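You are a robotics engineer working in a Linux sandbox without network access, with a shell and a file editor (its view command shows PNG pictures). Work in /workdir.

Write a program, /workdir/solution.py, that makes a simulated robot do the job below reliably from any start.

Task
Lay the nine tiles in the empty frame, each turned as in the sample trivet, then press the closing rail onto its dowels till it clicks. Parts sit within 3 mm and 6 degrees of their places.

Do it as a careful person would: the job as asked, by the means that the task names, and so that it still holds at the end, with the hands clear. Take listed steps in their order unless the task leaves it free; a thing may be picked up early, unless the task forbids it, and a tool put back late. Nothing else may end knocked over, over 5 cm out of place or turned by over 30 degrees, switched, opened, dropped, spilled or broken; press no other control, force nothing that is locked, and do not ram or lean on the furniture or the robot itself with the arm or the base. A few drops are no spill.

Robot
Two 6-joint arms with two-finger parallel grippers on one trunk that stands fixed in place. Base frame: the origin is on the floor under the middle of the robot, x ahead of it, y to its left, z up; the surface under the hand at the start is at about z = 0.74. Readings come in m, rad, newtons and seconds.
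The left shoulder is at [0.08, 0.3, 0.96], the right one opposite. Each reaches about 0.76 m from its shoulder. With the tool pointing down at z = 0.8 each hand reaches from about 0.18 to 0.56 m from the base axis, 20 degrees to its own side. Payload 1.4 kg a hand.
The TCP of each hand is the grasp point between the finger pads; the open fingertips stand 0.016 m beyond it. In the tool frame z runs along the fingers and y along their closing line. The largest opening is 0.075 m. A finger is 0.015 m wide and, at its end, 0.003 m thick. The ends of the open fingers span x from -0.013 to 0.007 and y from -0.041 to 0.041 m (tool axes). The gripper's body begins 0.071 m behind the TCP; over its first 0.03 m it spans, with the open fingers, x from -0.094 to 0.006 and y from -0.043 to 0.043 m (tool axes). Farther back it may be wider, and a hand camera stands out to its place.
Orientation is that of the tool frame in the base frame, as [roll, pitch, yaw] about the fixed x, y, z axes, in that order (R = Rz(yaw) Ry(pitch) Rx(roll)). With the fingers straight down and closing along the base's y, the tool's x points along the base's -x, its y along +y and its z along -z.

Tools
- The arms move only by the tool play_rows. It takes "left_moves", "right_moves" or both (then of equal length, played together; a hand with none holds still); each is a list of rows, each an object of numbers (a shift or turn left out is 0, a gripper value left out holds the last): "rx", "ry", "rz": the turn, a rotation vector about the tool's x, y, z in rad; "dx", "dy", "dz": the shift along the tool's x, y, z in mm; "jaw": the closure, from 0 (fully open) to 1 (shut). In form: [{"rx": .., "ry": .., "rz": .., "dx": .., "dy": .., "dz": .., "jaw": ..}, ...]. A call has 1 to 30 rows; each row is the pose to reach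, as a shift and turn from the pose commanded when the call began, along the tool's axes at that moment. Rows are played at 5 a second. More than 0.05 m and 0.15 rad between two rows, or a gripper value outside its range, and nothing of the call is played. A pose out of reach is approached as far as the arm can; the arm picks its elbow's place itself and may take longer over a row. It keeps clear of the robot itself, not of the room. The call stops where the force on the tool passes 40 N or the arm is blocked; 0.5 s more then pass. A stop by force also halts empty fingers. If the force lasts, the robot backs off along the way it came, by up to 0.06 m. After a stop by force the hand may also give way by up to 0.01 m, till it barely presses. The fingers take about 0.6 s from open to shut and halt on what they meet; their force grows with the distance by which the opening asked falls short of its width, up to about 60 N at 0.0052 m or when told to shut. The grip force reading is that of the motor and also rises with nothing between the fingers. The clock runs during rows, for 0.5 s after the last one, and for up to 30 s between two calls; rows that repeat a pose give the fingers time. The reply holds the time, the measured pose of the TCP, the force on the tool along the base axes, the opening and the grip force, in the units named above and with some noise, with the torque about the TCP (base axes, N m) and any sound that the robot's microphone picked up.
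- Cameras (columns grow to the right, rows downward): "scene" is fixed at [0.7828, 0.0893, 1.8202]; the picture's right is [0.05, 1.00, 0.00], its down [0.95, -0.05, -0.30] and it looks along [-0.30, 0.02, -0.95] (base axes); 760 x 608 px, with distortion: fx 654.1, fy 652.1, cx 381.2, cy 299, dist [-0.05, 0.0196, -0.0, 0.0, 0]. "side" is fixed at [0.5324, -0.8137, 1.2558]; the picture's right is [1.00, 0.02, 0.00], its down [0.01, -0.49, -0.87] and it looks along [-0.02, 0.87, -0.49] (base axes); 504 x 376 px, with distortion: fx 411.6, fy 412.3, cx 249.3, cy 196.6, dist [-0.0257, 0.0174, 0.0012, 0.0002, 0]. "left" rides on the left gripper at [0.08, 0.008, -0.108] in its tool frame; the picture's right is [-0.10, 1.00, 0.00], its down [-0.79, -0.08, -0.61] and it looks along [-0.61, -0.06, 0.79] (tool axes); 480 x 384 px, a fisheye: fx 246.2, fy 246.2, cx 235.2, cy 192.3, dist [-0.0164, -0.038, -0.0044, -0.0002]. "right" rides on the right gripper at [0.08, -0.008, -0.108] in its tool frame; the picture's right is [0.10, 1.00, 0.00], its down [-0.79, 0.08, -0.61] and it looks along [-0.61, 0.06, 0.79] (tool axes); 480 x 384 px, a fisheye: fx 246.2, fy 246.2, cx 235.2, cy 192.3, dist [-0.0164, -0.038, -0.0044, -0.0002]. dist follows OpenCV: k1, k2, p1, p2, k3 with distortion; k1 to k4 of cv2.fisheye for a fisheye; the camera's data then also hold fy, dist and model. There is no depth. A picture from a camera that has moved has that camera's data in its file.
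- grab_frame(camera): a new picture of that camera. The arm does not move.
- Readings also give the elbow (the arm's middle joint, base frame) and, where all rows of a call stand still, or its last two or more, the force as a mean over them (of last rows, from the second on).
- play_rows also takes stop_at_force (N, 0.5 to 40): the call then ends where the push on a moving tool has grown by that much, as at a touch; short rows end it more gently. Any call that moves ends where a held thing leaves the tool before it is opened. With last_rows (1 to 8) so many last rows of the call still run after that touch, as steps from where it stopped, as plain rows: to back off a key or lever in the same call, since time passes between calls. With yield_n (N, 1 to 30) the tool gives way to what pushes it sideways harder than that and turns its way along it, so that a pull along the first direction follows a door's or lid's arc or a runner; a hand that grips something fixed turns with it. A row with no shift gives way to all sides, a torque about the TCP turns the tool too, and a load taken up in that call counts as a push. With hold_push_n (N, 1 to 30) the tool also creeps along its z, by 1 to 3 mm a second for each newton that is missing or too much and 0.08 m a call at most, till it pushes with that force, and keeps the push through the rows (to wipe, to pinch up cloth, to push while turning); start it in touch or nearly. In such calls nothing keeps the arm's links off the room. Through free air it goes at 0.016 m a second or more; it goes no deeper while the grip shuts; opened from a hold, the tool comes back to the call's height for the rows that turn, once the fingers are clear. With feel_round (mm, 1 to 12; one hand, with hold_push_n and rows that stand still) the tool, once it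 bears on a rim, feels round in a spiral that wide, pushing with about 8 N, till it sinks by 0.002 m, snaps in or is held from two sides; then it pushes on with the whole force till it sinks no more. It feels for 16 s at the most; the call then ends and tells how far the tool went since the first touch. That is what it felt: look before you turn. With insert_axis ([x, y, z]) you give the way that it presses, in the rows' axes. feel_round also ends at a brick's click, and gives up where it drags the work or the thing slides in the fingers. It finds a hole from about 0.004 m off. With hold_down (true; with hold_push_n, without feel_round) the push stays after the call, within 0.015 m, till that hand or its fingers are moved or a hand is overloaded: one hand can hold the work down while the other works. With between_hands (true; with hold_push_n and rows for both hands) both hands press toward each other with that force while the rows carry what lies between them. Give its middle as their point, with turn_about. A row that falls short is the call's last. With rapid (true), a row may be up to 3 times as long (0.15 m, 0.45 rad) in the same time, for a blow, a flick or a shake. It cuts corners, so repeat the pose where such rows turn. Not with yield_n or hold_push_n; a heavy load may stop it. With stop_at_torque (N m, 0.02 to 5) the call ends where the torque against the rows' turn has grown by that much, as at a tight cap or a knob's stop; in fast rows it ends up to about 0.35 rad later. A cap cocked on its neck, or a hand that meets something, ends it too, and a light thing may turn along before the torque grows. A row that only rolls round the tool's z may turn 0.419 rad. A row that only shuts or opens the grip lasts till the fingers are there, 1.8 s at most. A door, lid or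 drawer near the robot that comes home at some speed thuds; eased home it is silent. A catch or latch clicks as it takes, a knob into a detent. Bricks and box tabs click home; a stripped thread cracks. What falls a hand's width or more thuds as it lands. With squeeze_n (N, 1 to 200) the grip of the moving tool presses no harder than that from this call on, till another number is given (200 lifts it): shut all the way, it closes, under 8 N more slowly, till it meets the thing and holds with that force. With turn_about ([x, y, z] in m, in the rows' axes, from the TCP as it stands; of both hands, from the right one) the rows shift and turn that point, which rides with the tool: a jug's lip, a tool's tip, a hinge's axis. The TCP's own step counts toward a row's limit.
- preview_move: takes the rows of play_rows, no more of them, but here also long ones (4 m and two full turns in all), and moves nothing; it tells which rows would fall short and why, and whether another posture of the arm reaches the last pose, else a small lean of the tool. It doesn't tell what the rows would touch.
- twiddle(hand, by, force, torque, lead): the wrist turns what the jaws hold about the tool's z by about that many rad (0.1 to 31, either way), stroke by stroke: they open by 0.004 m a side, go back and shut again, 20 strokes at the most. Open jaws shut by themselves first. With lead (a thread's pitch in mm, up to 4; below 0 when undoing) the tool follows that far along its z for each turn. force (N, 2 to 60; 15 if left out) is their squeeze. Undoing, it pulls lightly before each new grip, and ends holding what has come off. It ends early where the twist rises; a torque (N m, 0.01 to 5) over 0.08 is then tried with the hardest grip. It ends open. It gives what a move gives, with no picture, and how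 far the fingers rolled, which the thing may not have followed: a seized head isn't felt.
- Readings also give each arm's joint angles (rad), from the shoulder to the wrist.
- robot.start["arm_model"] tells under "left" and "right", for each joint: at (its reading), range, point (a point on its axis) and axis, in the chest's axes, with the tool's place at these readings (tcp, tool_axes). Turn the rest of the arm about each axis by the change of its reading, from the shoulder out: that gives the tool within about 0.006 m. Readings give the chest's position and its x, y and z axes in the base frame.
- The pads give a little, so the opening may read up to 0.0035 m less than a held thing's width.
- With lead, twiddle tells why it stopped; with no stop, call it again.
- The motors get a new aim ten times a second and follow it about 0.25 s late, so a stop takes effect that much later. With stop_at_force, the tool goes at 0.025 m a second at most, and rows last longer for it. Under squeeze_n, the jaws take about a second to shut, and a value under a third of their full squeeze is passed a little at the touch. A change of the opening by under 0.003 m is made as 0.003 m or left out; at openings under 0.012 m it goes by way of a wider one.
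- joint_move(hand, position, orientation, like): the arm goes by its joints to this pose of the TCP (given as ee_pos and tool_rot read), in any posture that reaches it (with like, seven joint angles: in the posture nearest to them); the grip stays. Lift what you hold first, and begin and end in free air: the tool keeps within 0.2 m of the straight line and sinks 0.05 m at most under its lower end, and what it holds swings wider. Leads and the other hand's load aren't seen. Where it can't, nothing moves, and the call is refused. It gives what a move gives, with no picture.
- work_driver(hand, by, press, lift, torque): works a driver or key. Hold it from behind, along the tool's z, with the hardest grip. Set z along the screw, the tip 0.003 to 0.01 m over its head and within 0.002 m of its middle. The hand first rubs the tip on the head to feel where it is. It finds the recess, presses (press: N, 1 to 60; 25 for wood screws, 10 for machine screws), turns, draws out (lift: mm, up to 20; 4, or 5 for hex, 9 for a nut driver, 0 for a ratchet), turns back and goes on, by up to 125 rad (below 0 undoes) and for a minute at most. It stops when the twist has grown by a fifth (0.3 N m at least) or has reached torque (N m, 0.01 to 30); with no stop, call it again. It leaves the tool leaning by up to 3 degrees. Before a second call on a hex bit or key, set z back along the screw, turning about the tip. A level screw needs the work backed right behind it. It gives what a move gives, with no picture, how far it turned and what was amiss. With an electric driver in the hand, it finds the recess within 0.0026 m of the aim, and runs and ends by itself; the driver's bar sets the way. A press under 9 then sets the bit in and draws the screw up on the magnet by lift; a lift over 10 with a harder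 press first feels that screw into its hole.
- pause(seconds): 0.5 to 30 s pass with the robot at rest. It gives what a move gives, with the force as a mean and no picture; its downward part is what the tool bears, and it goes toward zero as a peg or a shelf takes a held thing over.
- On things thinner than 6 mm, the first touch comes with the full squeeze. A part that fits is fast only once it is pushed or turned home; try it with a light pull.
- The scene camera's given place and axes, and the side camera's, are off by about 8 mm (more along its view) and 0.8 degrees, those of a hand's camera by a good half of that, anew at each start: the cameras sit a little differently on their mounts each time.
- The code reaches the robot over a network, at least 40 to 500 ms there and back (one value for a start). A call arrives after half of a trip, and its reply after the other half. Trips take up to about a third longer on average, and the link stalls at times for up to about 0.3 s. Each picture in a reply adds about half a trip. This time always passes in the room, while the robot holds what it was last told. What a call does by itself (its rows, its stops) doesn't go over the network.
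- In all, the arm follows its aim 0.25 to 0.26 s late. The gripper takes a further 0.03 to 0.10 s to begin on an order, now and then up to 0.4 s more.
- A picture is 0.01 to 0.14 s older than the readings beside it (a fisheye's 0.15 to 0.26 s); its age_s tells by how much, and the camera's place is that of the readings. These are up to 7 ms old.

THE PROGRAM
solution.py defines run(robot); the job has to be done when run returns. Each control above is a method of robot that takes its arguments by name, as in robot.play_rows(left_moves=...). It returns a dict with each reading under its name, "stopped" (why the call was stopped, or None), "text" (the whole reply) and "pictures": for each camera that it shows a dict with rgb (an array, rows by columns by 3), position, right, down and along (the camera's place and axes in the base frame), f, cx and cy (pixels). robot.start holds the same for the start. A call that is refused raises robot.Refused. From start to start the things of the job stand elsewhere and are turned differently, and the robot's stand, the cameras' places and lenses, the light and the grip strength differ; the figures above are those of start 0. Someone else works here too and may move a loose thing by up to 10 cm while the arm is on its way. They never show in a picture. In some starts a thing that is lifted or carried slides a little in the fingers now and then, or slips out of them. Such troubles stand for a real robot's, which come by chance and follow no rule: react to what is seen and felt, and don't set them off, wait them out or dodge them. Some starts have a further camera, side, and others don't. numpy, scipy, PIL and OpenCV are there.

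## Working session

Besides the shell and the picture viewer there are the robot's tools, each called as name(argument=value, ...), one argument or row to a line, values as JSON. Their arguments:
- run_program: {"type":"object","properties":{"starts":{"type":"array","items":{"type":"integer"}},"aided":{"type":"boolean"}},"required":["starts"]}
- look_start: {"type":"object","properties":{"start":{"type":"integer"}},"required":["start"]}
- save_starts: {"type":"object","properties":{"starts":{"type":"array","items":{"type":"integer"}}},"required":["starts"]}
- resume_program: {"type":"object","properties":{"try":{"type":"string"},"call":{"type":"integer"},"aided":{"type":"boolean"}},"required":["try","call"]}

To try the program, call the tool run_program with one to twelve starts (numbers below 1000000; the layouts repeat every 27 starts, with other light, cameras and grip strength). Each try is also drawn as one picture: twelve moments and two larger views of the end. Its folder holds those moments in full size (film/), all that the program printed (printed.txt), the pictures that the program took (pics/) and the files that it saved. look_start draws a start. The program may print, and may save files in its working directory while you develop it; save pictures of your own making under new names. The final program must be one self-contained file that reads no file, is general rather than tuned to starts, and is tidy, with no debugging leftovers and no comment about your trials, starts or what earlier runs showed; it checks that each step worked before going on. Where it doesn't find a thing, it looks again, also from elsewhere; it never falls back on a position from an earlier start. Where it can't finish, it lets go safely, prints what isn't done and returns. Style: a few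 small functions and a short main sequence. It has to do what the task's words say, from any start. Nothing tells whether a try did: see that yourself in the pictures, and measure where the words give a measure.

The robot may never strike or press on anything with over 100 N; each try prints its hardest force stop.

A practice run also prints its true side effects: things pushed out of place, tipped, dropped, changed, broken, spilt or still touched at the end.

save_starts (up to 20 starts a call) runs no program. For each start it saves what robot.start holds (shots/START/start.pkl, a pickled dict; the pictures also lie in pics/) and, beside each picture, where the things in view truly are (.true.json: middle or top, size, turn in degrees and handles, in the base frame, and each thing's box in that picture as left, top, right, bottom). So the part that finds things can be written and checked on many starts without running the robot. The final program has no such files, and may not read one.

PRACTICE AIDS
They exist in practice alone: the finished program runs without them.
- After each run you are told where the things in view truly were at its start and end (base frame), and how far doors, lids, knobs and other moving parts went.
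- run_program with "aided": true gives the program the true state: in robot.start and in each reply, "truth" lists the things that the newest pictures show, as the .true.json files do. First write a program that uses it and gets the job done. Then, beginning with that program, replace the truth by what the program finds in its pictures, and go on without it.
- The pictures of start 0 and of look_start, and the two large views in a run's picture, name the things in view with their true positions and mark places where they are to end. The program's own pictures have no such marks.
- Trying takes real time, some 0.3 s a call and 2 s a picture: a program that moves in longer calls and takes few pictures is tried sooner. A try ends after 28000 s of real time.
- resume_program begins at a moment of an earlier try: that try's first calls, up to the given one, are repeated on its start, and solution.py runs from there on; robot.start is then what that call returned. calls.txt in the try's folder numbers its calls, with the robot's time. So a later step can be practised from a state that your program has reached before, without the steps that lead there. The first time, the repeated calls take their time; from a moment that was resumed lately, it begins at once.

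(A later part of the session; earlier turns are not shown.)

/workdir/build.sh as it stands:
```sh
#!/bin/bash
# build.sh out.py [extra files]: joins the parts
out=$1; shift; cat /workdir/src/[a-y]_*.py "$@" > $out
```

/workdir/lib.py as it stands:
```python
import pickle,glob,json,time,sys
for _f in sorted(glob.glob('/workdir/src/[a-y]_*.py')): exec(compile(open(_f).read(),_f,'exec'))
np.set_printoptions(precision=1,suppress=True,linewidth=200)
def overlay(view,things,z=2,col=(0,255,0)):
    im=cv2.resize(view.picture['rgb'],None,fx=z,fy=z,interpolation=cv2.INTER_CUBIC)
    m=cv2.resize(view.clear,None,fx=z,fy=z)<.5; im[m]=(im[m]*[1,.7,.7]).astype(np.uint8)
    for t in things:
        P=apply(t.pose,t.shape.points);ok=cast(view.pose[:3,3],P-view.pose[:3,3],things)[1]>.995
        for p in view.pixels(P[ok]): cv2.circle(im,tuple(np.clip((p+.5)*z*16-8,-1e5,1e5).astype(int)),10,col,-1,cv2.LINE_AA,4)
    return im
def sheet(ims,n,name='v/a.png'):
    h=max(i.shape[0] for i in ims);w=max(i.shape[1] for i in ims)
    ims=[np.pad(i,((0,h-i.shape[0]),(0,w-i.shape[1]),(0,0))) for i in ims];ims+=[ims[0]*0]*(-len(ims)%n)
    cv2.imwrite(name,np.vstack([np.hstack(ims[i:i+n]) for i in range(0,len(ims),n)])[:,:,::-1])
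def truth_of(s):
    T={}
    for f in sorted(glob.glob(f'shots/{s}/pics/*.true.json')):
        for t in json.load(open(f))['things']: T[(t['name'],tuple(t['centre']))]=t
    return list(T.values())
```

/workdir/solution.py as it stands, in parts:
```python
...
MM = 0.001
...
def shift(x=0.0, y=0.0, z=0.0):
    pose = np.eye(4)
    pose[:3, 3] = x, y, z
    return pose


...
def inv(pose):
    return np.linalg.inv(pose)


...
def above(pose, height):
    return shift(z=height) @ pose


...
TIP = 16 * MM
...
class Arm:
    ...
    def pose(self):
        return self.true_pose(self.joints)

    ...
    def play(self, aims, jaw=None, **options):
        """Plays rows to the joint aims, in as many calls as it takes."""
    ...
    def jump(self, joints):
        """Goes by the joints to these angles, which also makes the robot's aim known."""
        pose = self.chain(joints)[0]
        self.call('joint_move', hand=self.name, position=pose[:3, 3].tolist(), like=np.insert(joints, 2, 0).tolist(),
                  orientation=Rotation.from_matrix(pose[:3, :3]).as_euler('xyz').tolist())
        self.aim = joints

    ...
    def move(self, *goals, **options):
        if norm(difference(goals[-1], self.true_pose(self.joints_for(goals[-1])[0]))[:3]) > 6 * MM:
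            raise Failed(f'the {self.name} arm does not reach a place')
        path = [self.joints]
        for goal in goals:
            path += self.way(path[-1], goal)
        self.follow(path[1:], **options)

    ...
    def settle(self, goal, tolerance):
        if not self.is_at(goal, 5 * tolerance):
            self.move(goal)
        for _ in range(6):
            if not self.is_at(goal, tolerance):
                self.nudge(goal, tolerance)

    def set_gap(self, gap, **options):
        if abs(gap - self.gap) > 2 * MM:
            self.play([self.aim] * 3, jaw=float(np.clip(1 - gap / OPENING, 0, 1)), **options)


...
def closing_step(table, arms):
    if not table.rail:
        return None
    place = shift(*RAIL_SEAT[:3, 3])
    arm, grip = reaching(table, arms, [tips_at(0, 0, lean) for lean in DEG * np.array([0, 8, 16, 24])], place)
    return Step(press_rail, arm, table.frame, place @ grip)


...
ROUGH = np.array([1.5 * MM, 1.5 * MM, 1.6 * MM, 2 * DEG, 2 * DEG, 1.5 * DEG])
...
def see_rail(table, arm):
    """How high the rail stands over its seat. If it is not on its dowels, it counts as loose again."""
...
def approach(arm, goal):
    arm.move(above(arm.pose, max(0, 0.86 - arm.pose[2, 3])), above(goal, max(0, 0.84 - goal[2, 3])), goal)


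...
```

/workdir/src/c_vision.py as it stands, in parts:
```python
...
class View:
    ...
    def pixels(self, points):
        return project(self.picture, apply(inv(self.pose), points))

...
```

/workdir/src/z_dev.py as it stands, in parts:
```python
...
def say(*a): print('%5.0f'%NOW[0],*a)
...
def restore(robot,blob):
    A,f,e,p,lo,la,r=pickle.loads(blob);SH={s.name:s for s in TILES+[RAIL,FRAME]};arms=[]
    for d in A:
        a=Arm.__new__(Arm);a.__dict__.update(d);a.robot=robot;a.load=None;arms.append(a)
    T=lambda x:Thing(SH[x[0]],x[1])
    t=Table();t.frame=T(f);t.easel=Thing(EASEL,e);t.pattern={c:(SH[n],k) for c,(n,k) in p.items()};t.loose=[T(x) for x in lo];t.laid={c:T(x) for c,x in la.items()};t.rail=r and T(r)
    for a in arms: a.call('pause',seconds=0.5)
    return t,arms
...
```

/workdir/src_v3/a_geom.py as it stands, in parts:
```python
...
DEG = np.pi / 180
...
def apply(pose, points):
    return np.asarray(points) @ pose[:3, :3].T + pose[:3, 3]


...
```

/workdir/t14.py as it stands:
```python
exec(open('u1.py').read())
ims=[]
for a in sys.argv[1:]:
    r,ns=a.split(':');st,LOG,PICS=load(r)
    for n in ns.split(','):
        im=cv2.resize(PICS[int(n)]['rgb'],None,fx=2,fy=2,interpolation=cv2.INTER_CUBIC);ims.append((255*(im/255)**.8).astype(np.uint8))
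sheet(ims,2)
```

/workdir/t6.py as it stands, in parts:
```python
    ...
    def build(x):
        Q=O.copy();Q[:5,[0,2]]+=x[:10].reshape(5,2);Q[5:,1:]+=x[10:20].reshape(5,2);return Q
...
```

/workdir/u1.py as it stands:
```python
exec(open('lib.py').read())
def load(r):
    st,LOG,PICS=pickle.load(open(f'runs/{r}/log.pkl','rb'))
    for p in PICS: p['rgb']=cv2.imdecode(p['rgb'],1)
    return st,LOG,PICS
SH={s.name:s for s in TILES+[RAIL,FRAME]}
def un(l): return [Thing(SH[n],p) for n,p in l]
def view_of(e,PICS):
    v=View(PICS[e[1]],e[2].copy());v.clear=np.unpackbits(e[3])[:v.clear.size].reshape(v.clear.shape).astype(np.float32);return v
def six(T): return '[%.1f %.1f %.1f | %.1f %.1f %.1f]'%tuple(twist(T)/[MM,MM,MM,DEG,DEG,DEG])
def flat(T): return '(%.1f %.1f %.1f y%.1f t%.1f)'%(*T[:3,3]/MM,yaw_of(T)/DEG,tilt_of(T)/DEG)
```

```bash
cd /workdir; grep -n "STEP" runs/017_start37/printed.txt | tail -12 | cut -c1-170; awk '/STEP set_rail/{f=1} f' runs/017_start37/printed.txt | cut -c1-200 | head -150
```

```text
312:  764 STEP drag left blue tile (652.8 58.8 751.0 y114.7 t0.0) lean 40 -> None (530.6 103.3 751.0 y114.7 t0.0)
317:  804 STEP lay_tile left blue tile (541.8 95.4 751.0 y114.4 t0.0) lean 30 -> (-1, 1) (-54.3 42.5 11.0 y90.0 t0.0)
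347:  856 STEP spread_row right frame (480.5 -145.2 750.0 y0.4 t0.0) lean 20 -> (-1, 0) 
361:  899 STEP lay_tile left yellow tile (574.5 182.5 751.0 y113.5 t0.0) lean 30 -> (-1, 0) (-77.3 0.0 11.0 y90.0 t0.0)
383:  944 STEP push_home right yellow tile (402.5 -146.2 761.0 y90.0 t0.0) lean 30 -> (-1, 0) 
406:  998 STEP set_rail right rail (403.5 -286.5 751.0 y-14.3 t0.0) lean 0 -> None (-85.0 0.0 11.0 y-90.0 t0.0)
452: 1054 STEP press_rail right frame (480.5 -144.9 750.0 y0.2 t0.0) lean 0 -> None 
481: 1127 STEP press_rail right frame (480.5 -144.8 750.0 y0.2 t0.0) lean 0 -> None 
510: 1199 STEP press_rail right frame (480.5 -144.8 750.0 y0.1 t0.0) lean 0 -> None 
524: 1234 STEP press_rail right frame (480.6 -144.8 750.0 y0.1 t0.0) lean 0 -> None 
538: 1268 STEP drag right rail (392.9 -146.1 765.5 y-90.4 t1.3) lean 0 -> None (270.8 -101.6 765.5 y-90.4 t1.3)
548: 1318 STEP set_rail right rail (270.8 -101.6 765.5 y-90.4 t1.3) lean 0 -> None (-85.0 0.0 11.0 y-90.0 t0.0)
  998 STEP set_rail right rail (403.5 -286.5 751.0 y-14.3 t0.0) lean 0 -> None (-85.0 0.0 11.0 y-90.0 t0.0)
 1004     p142 rail ag 0.87 [0.2 -3.5 1.7 | 0.5 2.6 0.1]
 1006     p143 rail ag 0.84 [-0.6 -0.0 -0.3 | 0.3 0.3 0.1]
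 1009    gap asked 41.0 got 40.6 F 0.0
 1018     p144 rail ag 0.85 [-0.7 0.0 -0.1 | 1.2 -0.7 0.0]
 1018    grip (0.6 -0.2 -5.4 y120.4 t178.6) gap 16.4 F 25.9
 1025     p145 rail ag 0.24 [-0.7 -0.1 0.5 | 0.1 0.0 0.0]
 1025    grip (1.3 -0.1 -5.9 y126.0 t178.5) gap 16.4 F 25.8
 1025     p145 frame ag 0.98 [-3.7 2.5 -1.1 | -1.9 0.4 0.0]
 1025    held vs goal [22.4 -2.6 24.8  2.2 -0.7  0.2]
 1027     p146 rail ag 0.63 [-5.3 0.1 0.6 | -1.6 -1.9 -0.3]
 1027    grip (6.4 -0.0 -6.7 y-11.9 t177.4) gap 16.4 F 26.0
 1027     p146 frame ag 0.98 [-0.1 -0.6 -0.7 | -0.2 0.0 -0.0]
 1027    held vs goal [20.2  4.6 13.2 -0.9  1.4 -0.2]
 1030     p147 rail ag 0.68 [4.6 -0.0 -0.0 | 0.0 0.2 0.1]
 1030    grip (1.9 -0.1 -4.4 y74.2 t178.1) gap 16.4 F 26.4
 1030     p147 frame ag 0.98 [0.0 -2.1 0.2 | 0.1 0.1 -0.2]
 1030    held vs goal [19.3 -2.2 19.8  0.3 -0.3  0.3]
 1037     p148 rail ag 0.93 [-0.1 -0.0 0.0 | -0.0 -0.1 -0.0]
 1037    grip (2.0 -0.1 -4.4 y71.6 t178.1) gap 16.4 F 25.6
 1037     p148 frame ag 0.98 [-0.1 2.5 0.0 | -0.0 -0.2 0.3]
 1037    held vs goal [-0.6 -2.5 15.7 -0.1  0.2 -0.5]
 1039     p149 rail ag 0.83 [0.2 -0.1 0.0 | -0.0 0.2 0.0]
 1039    grip (1.8 -0.1 -4.4 y77.4 t178.2) gap 16.4 F 25.8
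 1039     p149 frame ag 0.99 [-0.1 0.5 0.3 | 0.2 -0.1 -0.0]
 1039    held vs goal [ 0.2  0.  15.8  0.2 -0.2  0.1]
 1041     p150 rail ag 0.67 [-0.0 0.1 0.0 | -0.0 0.1 -0.1]
 1041    grip (1.8 -0.1 -4.4 y80.9 t178.3) gap 16.4 F 26.0
 1041     p150 frame ag 0.98 [0.2 -0.5 -0.7 | -0.2 0.1 -0.0]
 1041    held vs goal [-2.   0.4  9.2  0.1  0.5 -0.1]
 1041    SEAT [0.1 2.6 9.3 0.1 2.8 9.1] 9.3
 1044     p151 rail ag 0.82 [0.3 0.0 0.0 | 0.0 0.2 0.0]
 1044    grip (1.5 -0.2 -4.4 y90.1 t178.4) gap 16.4 F 25.8
 1044     p151 frame ag 0.98 [0.2 -1.7 0.6 | 0.0 0.0 -0.2]
 1044    held vs goal [-0.9  0.2 18.1  0.2  0.5  0.1]
 1047     p152 rail ag 0.83 [-0.3 -0.0 0.0 | -0.0 -0.2 -0.0]
 1047    grip (1.8 -0.2 -4.4 y79.3 t178.2) gap 16.4 F 25.6
 1047     p152 frame ag 0.98 [-0.1 0.9 0.0 | 0.1 -0.0 0.2]
 1047    held vs goal [-0.2  0.  16.5 -0.3  0.4 -0. ]
 1050     p153 rail ag 0.64 [0.3 -0.0 0.0 | -0.0 0.2 0.1]
 1050    grip (1.6 -0.1 -4.4 y87.7 t178.4) gap 16.4 F 26.1
 1050     p153 frame ag 0.98 [0.4 -0.3 -0.5 | 0.1 -0.0 0.0]
 1050    held vs goal [-0.5 -0.   4.  -0.   0.   0. ]
 1050    SEAT [-0.4  1.3  4.  -0.4  1.3  4. ] 4.0
 1054 STATE at call 493
 1054 MAP frame (480.5 -144.9 750.0 y0.2 t0.0) missing [0, 0, 0, 0] call 493
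 1054 STEP press_rail right frame (480.5 -144.9 750.0 y0.2 t0.0) lean 0 -> None 
 1064     p154 frame ag 0.86 [2.4 1.2 1.6 | -0.2 -0.9 -0.0]
 1064     p154 rail ag 0.75 [2.0 -0.8 2.1 | 1.0 -0.1 0.3]
 1064    SEAT [-2.   1.2  4.  -2.   0.4  4.2] 4.2
 1064    SEAT [-2.   1.2  4.  -2.   0.4  4.2] 4.2
 1064    rail (-85.8 -2.0 15.1 y-89.7 t1.0) off 4.2
 1076     p155 frame ag 0.86 [-1.5 1.5 0.4 | -0.1 0.3 0.1]
 1076     p155 rail ag 0.74 [-0.4 -0.5 0.3 | 0.8 -0.6 -0.2]
 1076    SEAT [-1.6  1.4  3.4 -1.6  1.2  5.4] 5.4
 1076    SEAT [-1.6  1.4  3.4 -1.6  1.2  5.4] 5.4
 1076    rail (-86.3 -1.6 15.4 y-89.9 t1.9) off 5.4
 1088     p156 frame ag 0.87 [0.3 0.1 -0.1 | -0.0 -0.2 -0.2]
 1088     p156 rail ag 0.84 [-0.4 -0.2 0.3 | -0.1 -0.6 -0.3]
 1088    SEAT [-1.2  1.1  2.8 -1.2  2.   6.5] 6.5
 1088    SEAT [-1.2  1.1  2.8 -1.2  2.   6.5] 6.5
 1088    rail (-86.5 -1.2 15.6 y-90.3 t2.1) off 6.5
 1100     p157 frame ag 0.88 [0.4 -2.0 0.4 | -0.2 -0.1 -0.3]
 1100     p157 rail ag 0.84 [-0.1 -0.1 0.1 | -0.7 -0.0 -0.1]
 1100    SEAT [-1.2  1.   2.9 -1.1  2.2  6.7] 6.7
 1100    SEAT [-1.2  1.   2.9 -1.1  2.2  6.7] 6.7
 1100    rail (-86.6 -1.1 15.8 y-90.4 t1.7) off 6.7
Trying again: the rail does not click home.
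 1113 STATE at call 517
 1121     p159 frame ag 0.88 [0.8 1.9 -1.0 | 0.1 -0.0 0.3]
 1121     p159 blue tile ag 0.98 [-0.5 0.9 1.0 | 0.6 -0.1 0.2]
 1121     p159 blue tile ag 0.98 [0.2 0.1 0.7 | -0.2 -0.9 0.3]
 1121     p159 yellow tile ag 0.97 [0.0 -0.7 -0.6 | -0.9 0.1 -0.1]
 1121    tile (-48.7 51.1 11.0 y90.1 t0.0) (-49.1 -51.7 11.0 y-179.9 t0.0) (-48.9 -0.9 11.0 y90.1 t0.0) tips [-130.5   -0.8   62.3]
 1127 MAP frame (480.5 -144.8 750.0 y0.2 t0.0) missing [0, 0, 0, 0] call 522
 1127 STEP press_rail right frame (480.5 -144.8 750.0 y0.2 t0.0) lean 0 -> None 
 1135     p160 frame ag 0.87 [-0.2 -0.1 0.2 | 0.1 -0.0 -0.0]
 1135     p160 rail ag 0.85 [0.0 -0.4 -0.0 | 1.5 0.2 -0.0]
 1135    SEAT [-1.2  1.3  3.1 -1.2  2.7  6.4] 6.4
 1135    SEAT [-1.2  1.3  3.1 -1.2  2.7  6.4] 6.4
 1135    rail (-87.0 -1.2 15.8 y-90.4 t2.8) off 6.4
 1147     p161 frame ag 0.88 [-0.2 -0.2 0.4 | -0.0 0.0 0.1]
 1147     p161 rail ag 0.74 [-0.1 0.1 -0.1 | -0.3 -0.1 -0.0]
 1147    SEAT [-1.1  1.2  2.8 -1.1  2.6  6.5] 6.5
 1147    SEAT [-1.1  1.2  2.8 -1.1  2.6  6.5] 6.5
 1147    rail (-86.9 -1.1 15.7 y-90.4 t2.6) off 6.5
 1160     p162 frame ag 0.91 [0.1 -0.8 0.0 | 0.1 0.1 0.2]
 1160     p162 rail ag 0.87 [0.6 -0.5 0.0 | 0.9 1.0 0.0]
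 1160    SEAT [-1.8  1.8  4.3 -1.7  3.   5. ] 5.0
 1160    SEAT [-1.8  1.8  4.3 -1.7  3.   5. ] 5.0
 1160    rail (-87.4 -1.8 15.7 y-90.4 t3.2) off 5.0
 1172     p163 frame ag 0.91 [0.4 -0.5 -0.2 | 0.0 -0.0 -0.1]
 1172     p163 rail ag 0.80 [0.3 -0.2 -0.1 | 0.1 0.2 -0.0]
 1172    SEAT [-2.1  2.   4.4 -2.   3.2  4.6] inf
Trying again: the rail is not on its dowels.
 1184 STATE at call 545
 1193     p165 frame ag 0.83 [0.6 0.1 -0.7 | -0.1 0.1 -0.1]
 1193     p165 blue tile ag 0.99 [-0.2 0.9 0.7 | 0.7 0.0 0.1]
 1193     p165 blue tile ag 0.99 [-1.4 0.3 -1.9 | -0.4 1.2 -0.0]
 1193     p165 yellow tile ag 0.97 [-0.0 0.8 0.3 | 0.2 0.1 -0.1]
 1193    tile (-48.9 51.1 11.0 y90.2 t0.0) (-49.4 -51.7 11.0 y-179.7 t0.0) (-49.4 -0.9 11.0 y90.0 t0.0) tips [-128.7   -1.9   61.9]
 1193     p165 rail ag 0.78 [-0.8 0.2 -0.2 | -1.8 -0.7 0.2]
 1193    SEAT [-1.3  2.   3.1 -1.2  2.8  5.5] 5.5
 1199 MAP frame (480.5 -144.8 750.0 y0.1 t0.0) missing [0, 0, 0, 0] call 550
 1199 STEP press_rail right frame (480.5 -144.8 750.0 y0.1 t0.0) lean 0 -> None 
 1207     p166 frame ag 0.96 [0.0 1.1 0.3 | 0.1 0.1 0.3]
 1207     p166 rail ag 0.80 [1.4 -0.5 -0.2 | 1.6 1.4 0.0]
 1207    SEAT [-2.7  2.6  5.  -2.7  3.1  3.3] inf
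Trying again: the rail is not on its dowels.
 1218 STATE at call 557
 1227     p168 frame ag 0.81 [-0.4 -0.4 -0.3 | -0.2 -0.0 -0.1]
 1227     p168 blue tile ag 0.99 [-0.2 0.7 0.7 | 0.4 0.0 -0.2]
 1227     p168 blue tile ag 0.99 [-1.6 0.3 -1.8 | 0.4 1.5 -0.5]
 1227     p168 yellow tile ag 0.96 [-0.0 0.3 0.2 | -0.0 0.1 0.0]
 1227    tile (-49.0 51.2 11.0 y90.0 t0.0) (-49.7 -51.6 11.0 y-179.7 t0.0) (-49.6 -0.9 11.0 y90.1 t0.0) tips [-129.2   -0.    60.9]
 1227     p168 rail ag 0.83 [-1.3 0.3 0.2 | -1.6 -1.1 0.1]
 1227    SEAT [-1.4  2.5  3.6 -1.4  2.8  5.1] 5.1
 1234 MAP frame (480.6 -144.8 750.0 y0.1 t0.0) missing [0, 0, 0, 0] call 562
 1234 STEP press_rail right frame (480.6 -144.8 750.0 y0.1 t0.0) lean 0 -> None 
 1242     p169 frame ag 0.96 [-0.1 0.7 0.1 | 0.2 0.2 0.2]
 1242     p169 rail ag 0.83 [0.8 -0.6 -0.1 | 2.0 0.6 -0.4]
 1242    SEAT [-2.2  2.6  4.5 -2.2  3.8  4.1] inf
Trying again: the rail is not on its dowels.
 1252 STATE at call 569
 1261     p171 frame ag 0.83 [-0.0 -0.4 0.4 | -0.1 -0.2 -0.3]
 1261     p171 blue tile ag 0.99 [-0.1 0.4 0.3 | 0.4 0.0 0.0]
 1261     p171 blue tile ag 0.98 [-0.1 -0.0 -0.1 | 0.1 -0.3 0.1]
 1261     p171 yellow tile ag 0.97 [0.0 -0.2 -0.3 | -0.0 -0.1 0.1]
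 1261    tile (-49.1 51.2 11.0 y90.1 t0.0) (-49.7 -51.6 11.0 y-179.6 t0.0) (-49.7 -0.9 11.0 y90.1 t0.0) tips [-129.7    0.4   59.1]
 1261     p171 rail ag 0.86 [-1.1 0.5 0.2 | -2.7 -1.3 -0.0]
 1261    SEAT [-1.   2.   2.8 -1.   3.6  6.1] inf
 1268 MAP frame (480.7 -144.9 750.0 y0.1 t0.0) missing [0, 0, 0, 0] call 574
 1268 STEP drag right rail (392.9 -146.1 765.5 y-90.4 t1.3) lean 0 -> None (270.8 -101.6 765.5 y-90.4 t1.3)
 1283     p172 rail ag 0.18 [-1.8 0.3 4.6 | 1.2 -0.6 -2.6]
 1285     p173 rail ag 0.12 [0.4 1.7 1.2 | 0.5 0.4 -0.9]
 1294 STATE at call 583
 1311     p175 frame ag 0.85 [3.4 7.8 -5.3 | 0.9 -0.3 3.8]
 1311     p175 blue tile ag 0.92 [0.1 -0.1 -0.2 | 0.2 0.5 -0.2]
 1311     p175 blue tile ag 0.98 [-2.0 0.5 -2.6 | -0.7 1.4 -0.5]
 1311     p175 yellow tile ag 0.91 [0.0 -0.0 -0.0 | 0.0 0.5 -0.5]
 1311    tile (-49.1 51.2 11.0 y89.9 t0.0) (-50.0 -51.5 11.0 y179.9 t0.0) (-49.7 -0.9 11.0 y89.9 t0.0) tips [-134.     2.3   66.2]
 1318 MAP frame (480.7 -144.8 750.0 y0.1 t0.0) missing [0, 0, 0, 0] call 590
 1318 STEP set_rail right rail (270.8 -101.6 765.5 y-90.4 t1.3) lean 0 -> None (-85.0 0.0 11.0 y-90.0 t0.0)
 1325     p176 rail ag 0.00 NOT FOUND
Trying again: the rail does not lie where it was.
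 1335 STATE at call 595
 1342     p178 frame ag 0.82 [0.8 -1.2 0.2 | 0.1 0.0 -0.3]
 1342     p178 blue tile ag 0.92 [-0.2 0.7 0.6 | 0.5 0.1 -0.0]
 1342     p178 blue tile ag 0.92 [-0.3 0.2 -0.4 | -0.2 0.2 0.3]
 1342     p178 yellow tile ag 0.91 [-0.0 0.2 0.0 | -0.2 -0.3 0.1]
```

```bash
cd /workdir; timeout 300 python3 t14.py 017_start37:153,154,157,165; grep -n "TEXT" runs/017_start37/printed.txt | tail -20 | cut -c1-330; ls runs/017_start37 runs/017_start37/film
```

```text
runs/017_start37:
calls.txt
film
film.png
log.pkl
pics
printed.txt
solution.py
states.pkl

runs/017_start37/film:
00_0s.png
01_78s.png
02_163s.png
03_354s.png
04_538s.png
05_716s.png
06_892s.png
07_1113s.png
08_1303s.png
09_1418s.png
10_1513s.png
11_1619s.png
```

View /workdir/v/a.png

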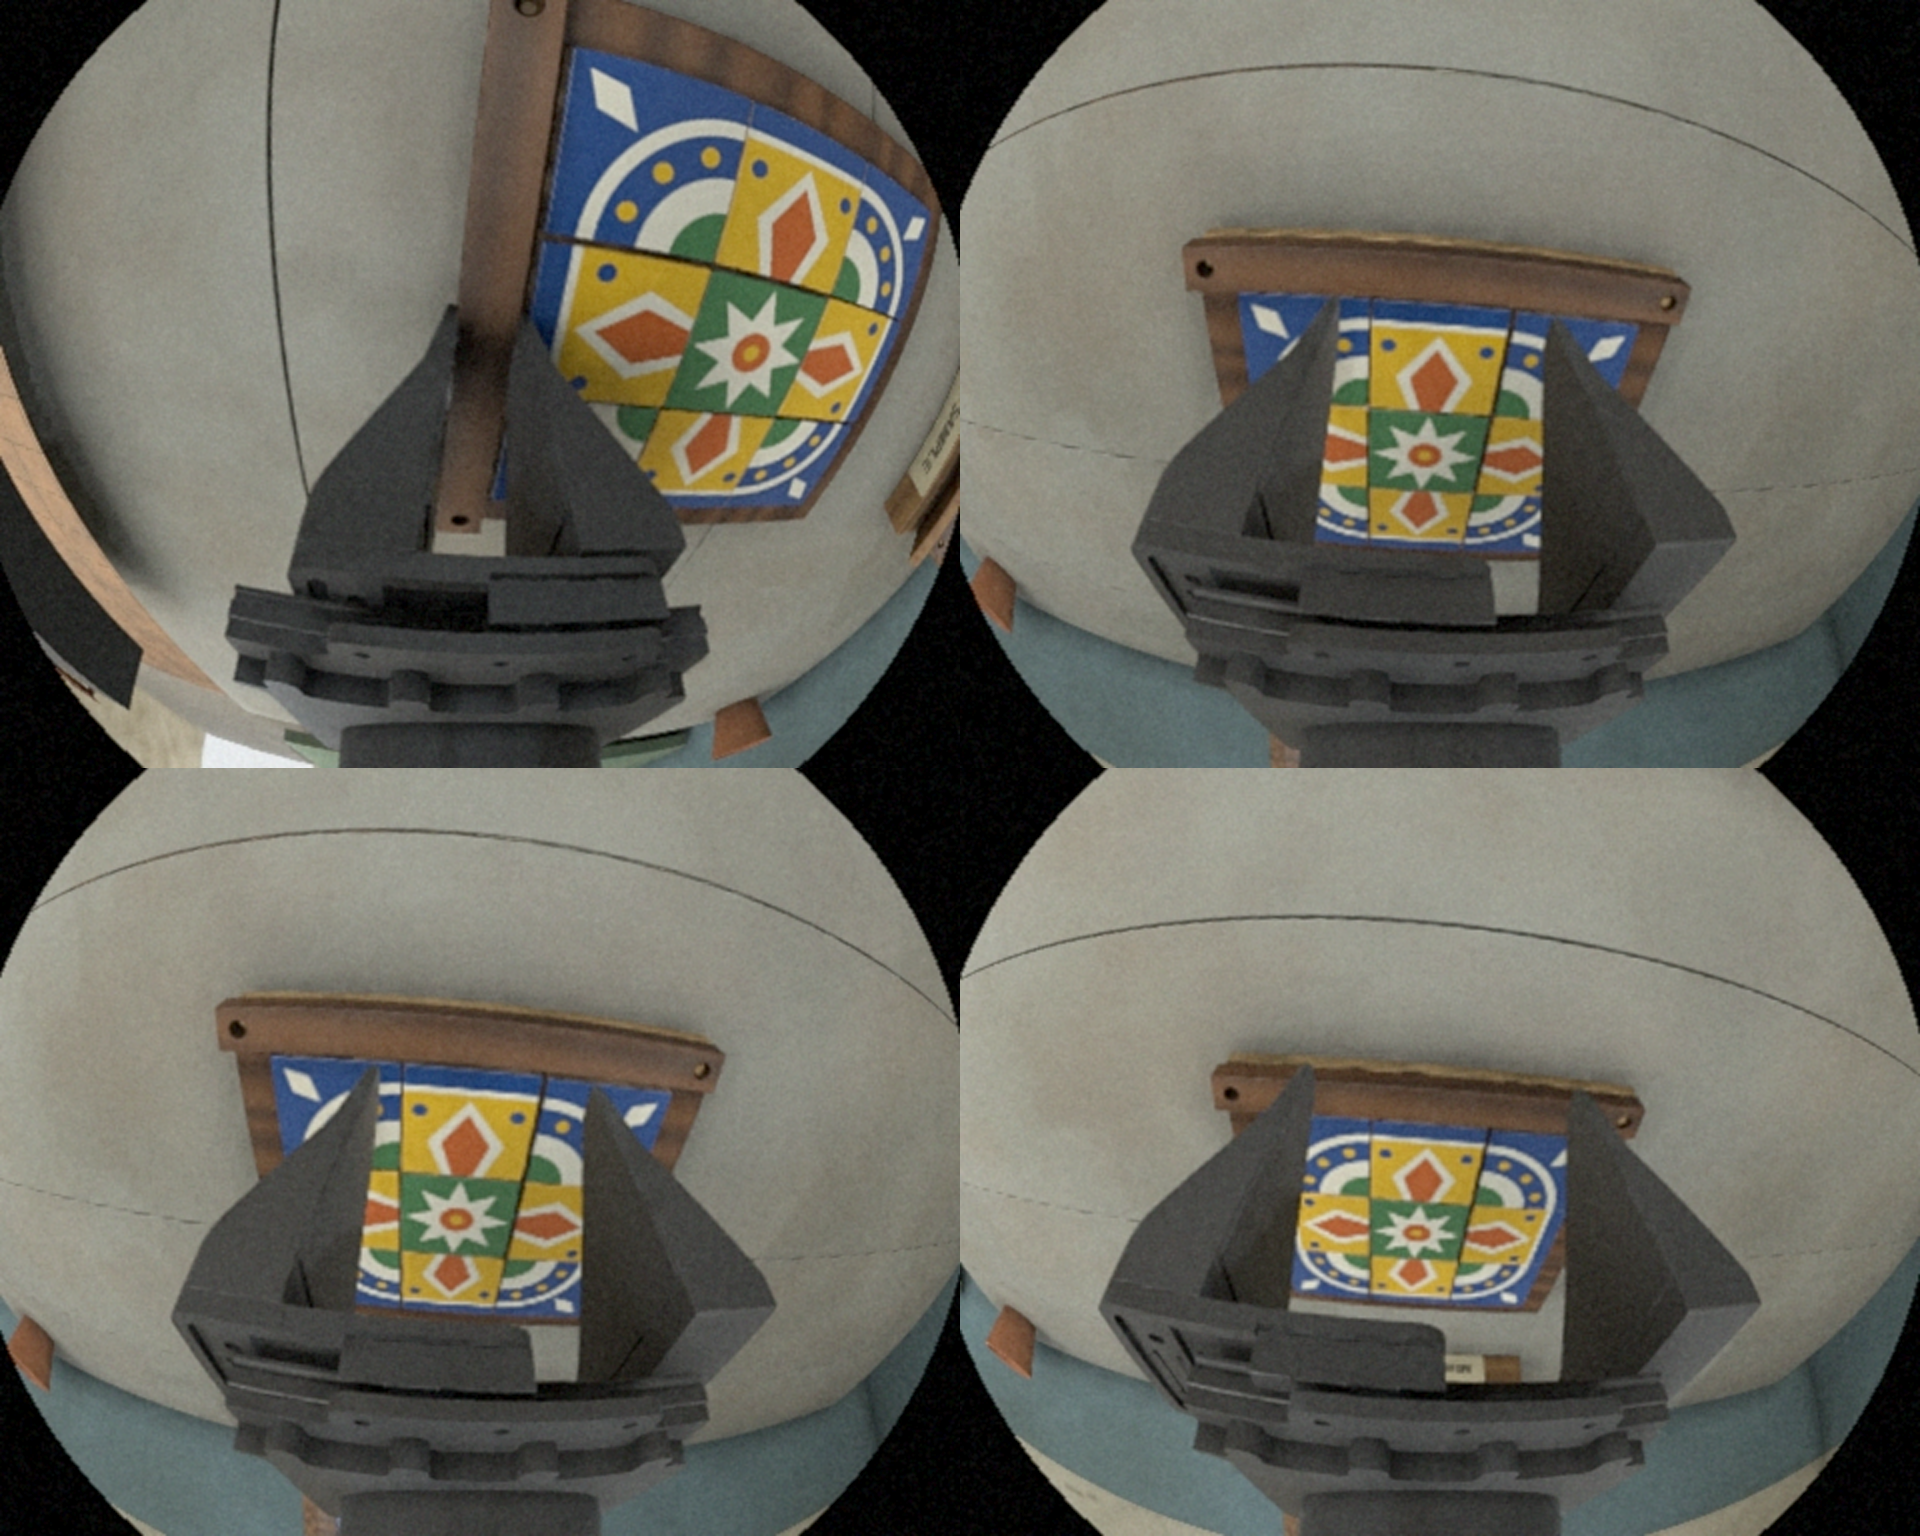

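```bash
cd /workdir; cat > t22.py <<'E'
exec(open('u1.py').read())
for r,lo,hi in [x.split(':') for x in sys.argv[1:]]:
    st,LOG,PICS=pickle.load(open(f'runs/{r}/log.pkl','rb'));print(r)
    for e in LOG:
        if e[0]=='call' and int(lo)<=e[1]<=int(hi):
            d=e[3]
            for h in ('right','left'):
              if d[h+'_ee_pos'][2]<.85: print(e[1],e[2],'%.1f'%d['t'],h,np.array(d[h+'_ee_pos'])*1e3,np.array(d[h+'_tool_rot'])/DEG,'F',np.array(d[h+'_wrist_force']),'gap %.1f'%(d[h+'_finger_gap']*1e3),d['stopped'])
E
timeout 100 python3 t22.py 017_start37:494:516; grep -n "hold_push" runs/017_start3[5678]/calls.txt | cut -c1-250; grep -n TEXT runs/017_start3[568]/printed.txt | tail -8 | cut -c1-300
```

```text
017_start37
494 play_rows 1056.0 right [ 388.3 -152.9  818.8] [-174.6   -2.6   92.6] F [-0.8 -0.2 -2. ] gap 60.1 None
495 play_rows 1062.9 right [ 396.  -155.3  811.7] [ 179.4   -4.3 -177.7] F [0.6 0.8 1.1] gap 60.1 None
496 play_rows 1064.0 right [ 395.9 -155.3  811.7] [ 179.4   -4.3 -177.7] F [ 0.3 -0.4  1.8] gap 60.1 None
498 play_rows 1066.6 right [ 397.4 -154.1  785.5] [ 179.7   -3.5 -177.5] F [ 0.6 -0.6  1.8] gap 60.1 None
499 play_rows 1073.1 right [ 396.8 -154.2  783.9] [-179.7   -3.3 -177.5] F [-0.9  0.4 22.5] gap 60.1 None
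500 joint_move 1074.2 right [ 397.1 -155.3  785.6] [-179.8   -3.5 -177.7] F [1.7 0.4 0.2] gap 60.1 None
501 play_rows 1076.1 right [ 396.  -152.3  809.9] [ 180.    -3.3 -176.9] F [-1.8 -1.1 -3.1] gap 60.1 None
503 play_rows 1078.8 right [ 395.1 -152.6  786.9] [-179.9   -3.9 -177.3] F [-1.2 -0.8  0.9] gap 60.1 None
504 play_rows 1085.2 right [ 395.3 -151.9  783.5] [-179.9   -3.8 -177.3] F [-2.1  0.5 26.2] gap 60.1 None
505 joint_move 1086.4 right [ 393.6 -154.2  786. ] [-179.5   -4.4 -177.4] F [ 2.9  1.6 -1.1] gap 60.1 None
506 play_rows 1088.3 right [ 396.4 -150.7  811.1] [ 179.8   -3.3 -177. ] F [ 0.  -0.5 -2. ] gap 60.1 None
508 play_rows 1090.8 right [ 396.6 -150.8  787.9] [ 179.6   -3.3 -177.5] F [-0.3  0.6  1.5] gap 60.1 None
509 play_rows 1097.4 right [ 396.  -150.3  782.8] [ 179.8   -3.4 -177.4] F [-1.4  1.2 31.3] gap 60.1 None
510 joint_move 1098.5 right [ 394.9 -150.4  786.2] [ 179.9   -3.8 -177.3] F [-0.8 -0.7 -1.7] gap 60.1 None
511 play_rows 1100.4 right [ 395.2 -152.2  812.6] [ 180.    -3.6 -177.2] F [ 3.4  0.6 -3.1] gap 60.1 None
513 play_rows 1102.9 right [ 395.7 -152.1  812.6] [-179.9   -3.5 -177.1] F [ 0.9  0.7 -2.2] gap 68.3 None
runs/017_start38/printed.txt:541:  892    TEXT 474 ['stops so far: 1, the hardest at 40 N']
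runs/017_start38/printed.txt:542:  893    TEXT 475 ['stops so far: 1, the hardest at 40 N']
runs/017_start38/printed.txt:543:  895    TEXT 476 ['stops so far: 1, the hardest at 40 N']
runs/017_start38/printed.txt:549:  897    TEXT 478 ['stops so far: 1, the hardest at 40 N']
runs/017_start38/printed.txt:550:  904    TEXT 479 ['stops so far: 1, the hardest at 40 N']
runs/017_start38/printed.txt:551:  905    TEXT 480 ['stops so far: 1, the hardest at 40 N']
runs/017_start38/printed.txt:552:  906    TEXT 481 ['stops so far: 1, the hardest at 40 N']
runs/017_start38/printed.txt:553:  907    TEXT 482 ['stops so far: 1, the hardest at 40 N']
```

```bash
cd /workdir; for s in 31 35 36 38 39 41 42 43; do echo == $s; awk '/STEP press_rail/{f=1} f' runs/017_start$s/printed.txt | grep -E "STEP|TEXT|SEAT|rail \(" | uniq | cut -c1-220 | head -12; done
```

```text
== 31
 1138 STEP press_rail right frame (468.8 -56.1 750.0 y1.3 t0.0) lean 0 -> None 
 1146    SEAT [-1.5  0.8  3.2 -1.4 -0.8  0.1] 3.2
 1146    rail (-85.0 -1.4 12.6 y90.5 t1.1) off 3.2
 1156    TEXT 593 ['heard: snap']
 1159    SEAT [-0.7  0.2  1.1 -0.7 -0.7 -0.7] 1.1
 1159    rail (-84.8 -0.7 11.2 y90.3 t0.7) off 1.1
== 35
  989 STEP press_rail right frame (470.6 -9.8 750.0 y-0.7 t0.0) lean 0 -> None 
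  997    SEAT [-1.   0.4  2.6 -1.   0.1  1.1] 2.6
  997    rail (-85.2 -1.0 12.8 y90.1 t0.8) off 2.6
 1005    TEXT 569 ['heard: snap']
 1008    SEAT [-1.2  0.1  2.1 -1.2 -0.5 -1.8] 2.1
 1008    rail (-84.8 -1.2 11.2 y90.2 t1.3) off 2.1
== 36
  874 STEP press_rail right frame (490.4 -54.3 750.0 y-0.0 t0.0) lean 0 -> None 
  882    SEAT [ 0.8 -0.5  0.7  0.8  0.4  2.3] 2.3
  882    rail (-84.9 0.8 12.5 y89.7 t0.8) off 2.3
  891    TEXT 487 ['heard: snap']
  893    SEAT [-0.4 -0.4  0.8 -0.4 -0.3 -0.3] 0.8
  893    rail (-84.6 -0.4 11.2 y90.0 t0.9) off 0.8
== 38
  863 STEP press_rail right frame (526.1 -90.2 750.0 y0.1 t0.0) lean 0 -> None 
  865    TEXT 465 ['stops so far: 1, the hardest at 40 N']
  872    TEXT 466 ['stops so far: 1, the hardest at 40 N']
  872    SEAT [-0.6  0.4  2.2 -0.6 -0.5  0.6] 2.2
  872    rail (-84.9 -0.6 12.4 y-89.7 t1.1) off 2.2
  874    TEXT 468 ['stops so far: 1, the hardest at 40 N']
  880    TEXT 469 ['heard: snap', 'stops so far: 1, the hardest at 40 N']
  881    TEXT 470 ['stops so far: 1, the hardest at 40 N']
  883    TEXT 471 ['stops so far: 1, the hardest at 40 N']
  883    SEAT [2.  1.  3.1 2.  0.9 3.9] 3.9
  883    rail (-86.0 2.0 14.5 y-90.0 t1.1) off 3.9
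  886    TEXT 473 ['stops so far: 1, the hardest at 40 N']
== 39
  970 STEP press_rail right frame (533.2 -52.9 750.0 y-0.1 t0.0) lean 0 -> None 
  978    SEAT [-1.3  0.6  3.2 -1.3 -0.5  0.4] 3.2
  978    rail (-85.1 -1.3 12.8 y90.4 t0.9) off 3.2
  986    TEXT 579 ['heard: snap']
  989    SEAT [ 0.1 -0.5 -0.   0.1 -0.2  0.1] 0.1
  989    rail (-84.6 0.1 11.1 y89.9 t0.2) off 0.1
== 41
 1124 STEP press_rail right frame (526.5 -75.2 750.0 y0.0 t0.0) lean 0 -> None 
 1132    SEAT [ 1.4 -0.3  0.   1.5  0.7  3.9] 3.9
 1132    rail (-85.2 1.5 13.0 y89.7 t1.3) off 3.9
 1142    TEXT 573 ['heard: snap']
 1145    SEAT [ 1.1 -0.8 -1.4  1.2  0.9  2.4] 2.4
 1145    rail (-85.1 1.1 11.5 y89.4 t1.3) off 2.4
== 42
  915 STEP press_rail left frame (476.6 66.8 750.0 y0.5 t0.0) lean 0 -> None 
  931    SEAT [ 0.4 -0.6  1.   0.4  0.7  2.8] 2.8
  931    rail (-85.1 0.4 12.9 y89.6 t0.7) off 2.8
  939    TEXT 540 ['heard: snap']
  942    SEAT [-1.5  0.3  3.1 -1.5 -0.7 -1.9] 3.1
  942    rail (-84.8 -1.5 11.6 y90.3 t1.7) off 3.1
  952    SEAT [-1.3  0.3  2.3 -1.3 -0.6 -1.5] 2.3
  952    rail (-84.8 -1.3 11.4 y90.3 t1.3) off 2.3
== 43
  901 STEP press_rail right frame (489.5 -94.8 750.0 y-0.4 t0.0) lean 0 -> None 
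  909    SEAT [ 0.6 -0.5  0.6  0.6  0.5  2.7] 2.7
  909    rail (-85.0 0.6 12.7 y89.7 t1.3) off 2.7
  919    TEXT 511 ['heard: snap']
  921    SEAT [ 0.1 -0.5 -0.3  0.1  0.2  0.8] 0.8
  921    rail (-84.8 0.1 11.3 y89.8 t1.2) off 0.8
```

```bash
cd /workdir; for s in 36 43 38; do awk '/STEP press_rail/{f=1} f' runs/017_start$s/printed.txt | grep -E " rail ag" | head -3; done; cat > t23.py <<'E'
exec(open('u1.py').read())
ims=[]
for a in sys.argv[1:]:
    r,ns=a.split(':');st,LOG,PICS=load(r)
    for n in map(int,ns.split(',')):
        e=[e for e in LOG if e[0]=='locate' and e[1]==n and e[4][0][0]=='rail'][-1];v=view_of(e,PICS);th=un(e[4])[0]
        row=[]
        for end in (1,-1):
            u,w=np.round(v.pixels(apply(th.pose,[end*.08,0,0]))).astype(int)
            im=np.pad(PICS[n]['rgb'],((40,40),(40,40),(0,0)))[w+15:w+65,u+10:u+70]
            row.append((u,(255*(cv2.resize(im,None,fx=7,fy=7,interpolation=cv2.INTER_CUBIC)/255)**.7).astype(np.uint8)))
        ims+=[x[1] for x in sorted(row,key=lambda x:x[0])]
sheet(ims,4)
E
```

```text
  882     p149 rail ag 0.66 [0.8 -0.1 -0.5 | 0.5 0.5 -0.3]
  893     p150 rail ag 0.51 [-1.1 -0.3 -1.3 | 0.3 -0.9 0.3]
  909     p158 rail ag 0.78 [0.6 0.0 -0.3 | 1.1 0.7 -0.3]
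  921     p159 rail ag 0.51 [-0.5 -0.2 -1.4 | 0.0 -0.3 0.1]
  872     p144 rail ag 0.71 [0.6 0.1 -0.6 | -1.0 0.6 0.3]
  883     p145 rail ag 0.45 [-2.7 -1.1 2.1 | -0.1 -0.8 -0.3]
  895     p146 rail ag 0.49 [1.9 1.2 -3.5 | -0.1 0.1 0.0]
```

```bash
cd /workdir; timeout 300 python3 t23.py 017_start37:154,157 017_start36:149,150 017_start43:158,159 017_start38:144,145
```

```text
(no output)
```

View /workdir/v/a.png

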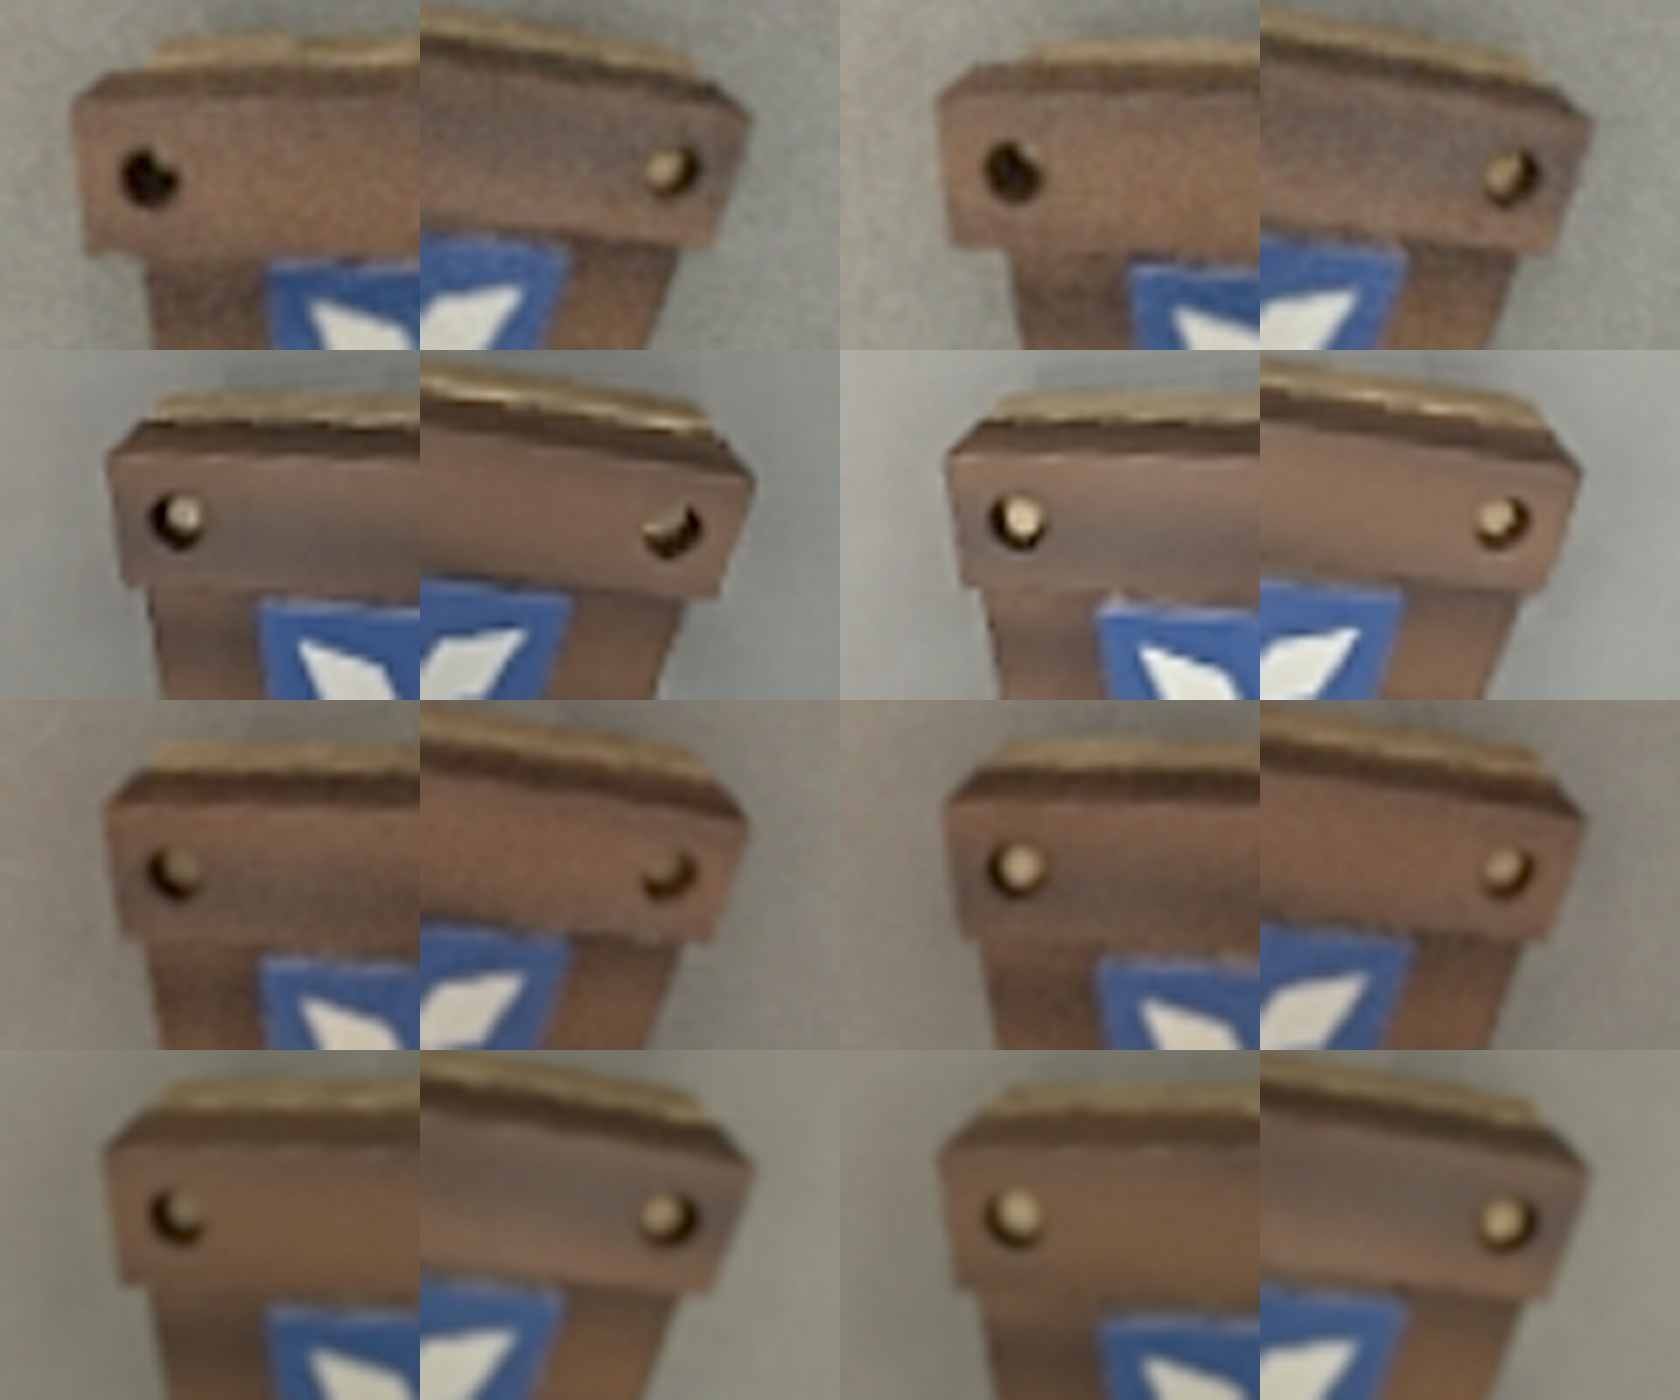

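```bash
cd /workdir; grep -l "restore(" *.py runs/*/solution.py | head -20; f=$(grep -l "restore(robot,base64\|b64decode" runs/*/solution.py | tail -1); echo $f; tail -40 $f | cut -c1-220; sed -n 486,496p runs/017_start37/calls.txt | cut -c1-200
```

```text
solution.py
runs/016_start1/solution.py
runs/016_start13/solution.py
runs/016_start14/solution.py
runs/016_start19/solution.py
runs/016_start2/solution.py
runs/016_start21/solution.py
runs/016_start3/solution.py
runs/016_start5/solution.py
runs/016_start6/solution.py
runs/017_start27/solution.py
runs/017_start31/solution.py
runs/017_start34/solution.py
runs/017_start35/solution.py
runs/017_start36/solution.py
runs/017_start37/solution.py
runs/017_start38/solution.py
runs/017_start39/solution.py
runs/017_start41/solution.py
runs/017_start42/solution.py

486 1044.1 s grab_frame
487 1045.9 s play_rows
488 1047.4 s play_rows
489 1047.8 s grab_frame
490 1049.8 s play_rows
491 1050.2 s grab_frame
492 1052.2 s play_rows
493 1054.3 s play_rows
494 1056.0 s play_rows
495 1062.9 s play_rows
496 1064.0 s play_rows
```

```bash
cd /workdir; cat > mkres.py <<'E'
import sys,pickle,base64,subprocess
run,call,body=sys.argv[1:4]
blob=pickle.load(open(f'runs/{run}/states.pkl','rb'))[int(call)]
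subprocess.run('./build.sh solution.py src/z_dev.py',shell=True)
open('solution.py','a').write(f"\nimport base64\nBLOB=base64.b64decode({base64.b64encode(blob)!r})\n"+open(body).read())
E
cat > x1.py <<'E'
def show(tag):
    for t in TRUTH[0] or []:
        if 'rail' in t['name'] or 'frame' in t['name']: say('TRUE',tag,t)
def _run(robot):
    table,arms=restore(robot,BLOB);arm=arms[0]
    step=closing_step(table,arms)
    arm.set_gap(60*MM)
    approach(arm,above(table.frame.pose@step.grip,35*MM))
    see_rail(table,arm);show('before')
    for y in (-50,50,-50):
        grip=shift(0,y*MM,0)@step.grip
        arm.set_gap(20*MM)
        arm.settle(above(table.frame.pose@grip,12*MM),ROUGH)
        start=arm.joints
        arm.play([arm.aim]*28,hold_push_n=20)
        say('pressed',y,(inv(table.frame.pose)@arm.pose@shift(z=TIP))[:3,3]/MM)
        arm.jump(start)
        arm.set_gap(60*MM)
        arm.move(above(table.frame.pose@step.grip,35*MM))
        see_rail(table,arm);show(y)
E
python3 mkres.py 017_start37 493 x1.py
```

```text
(no output)
```

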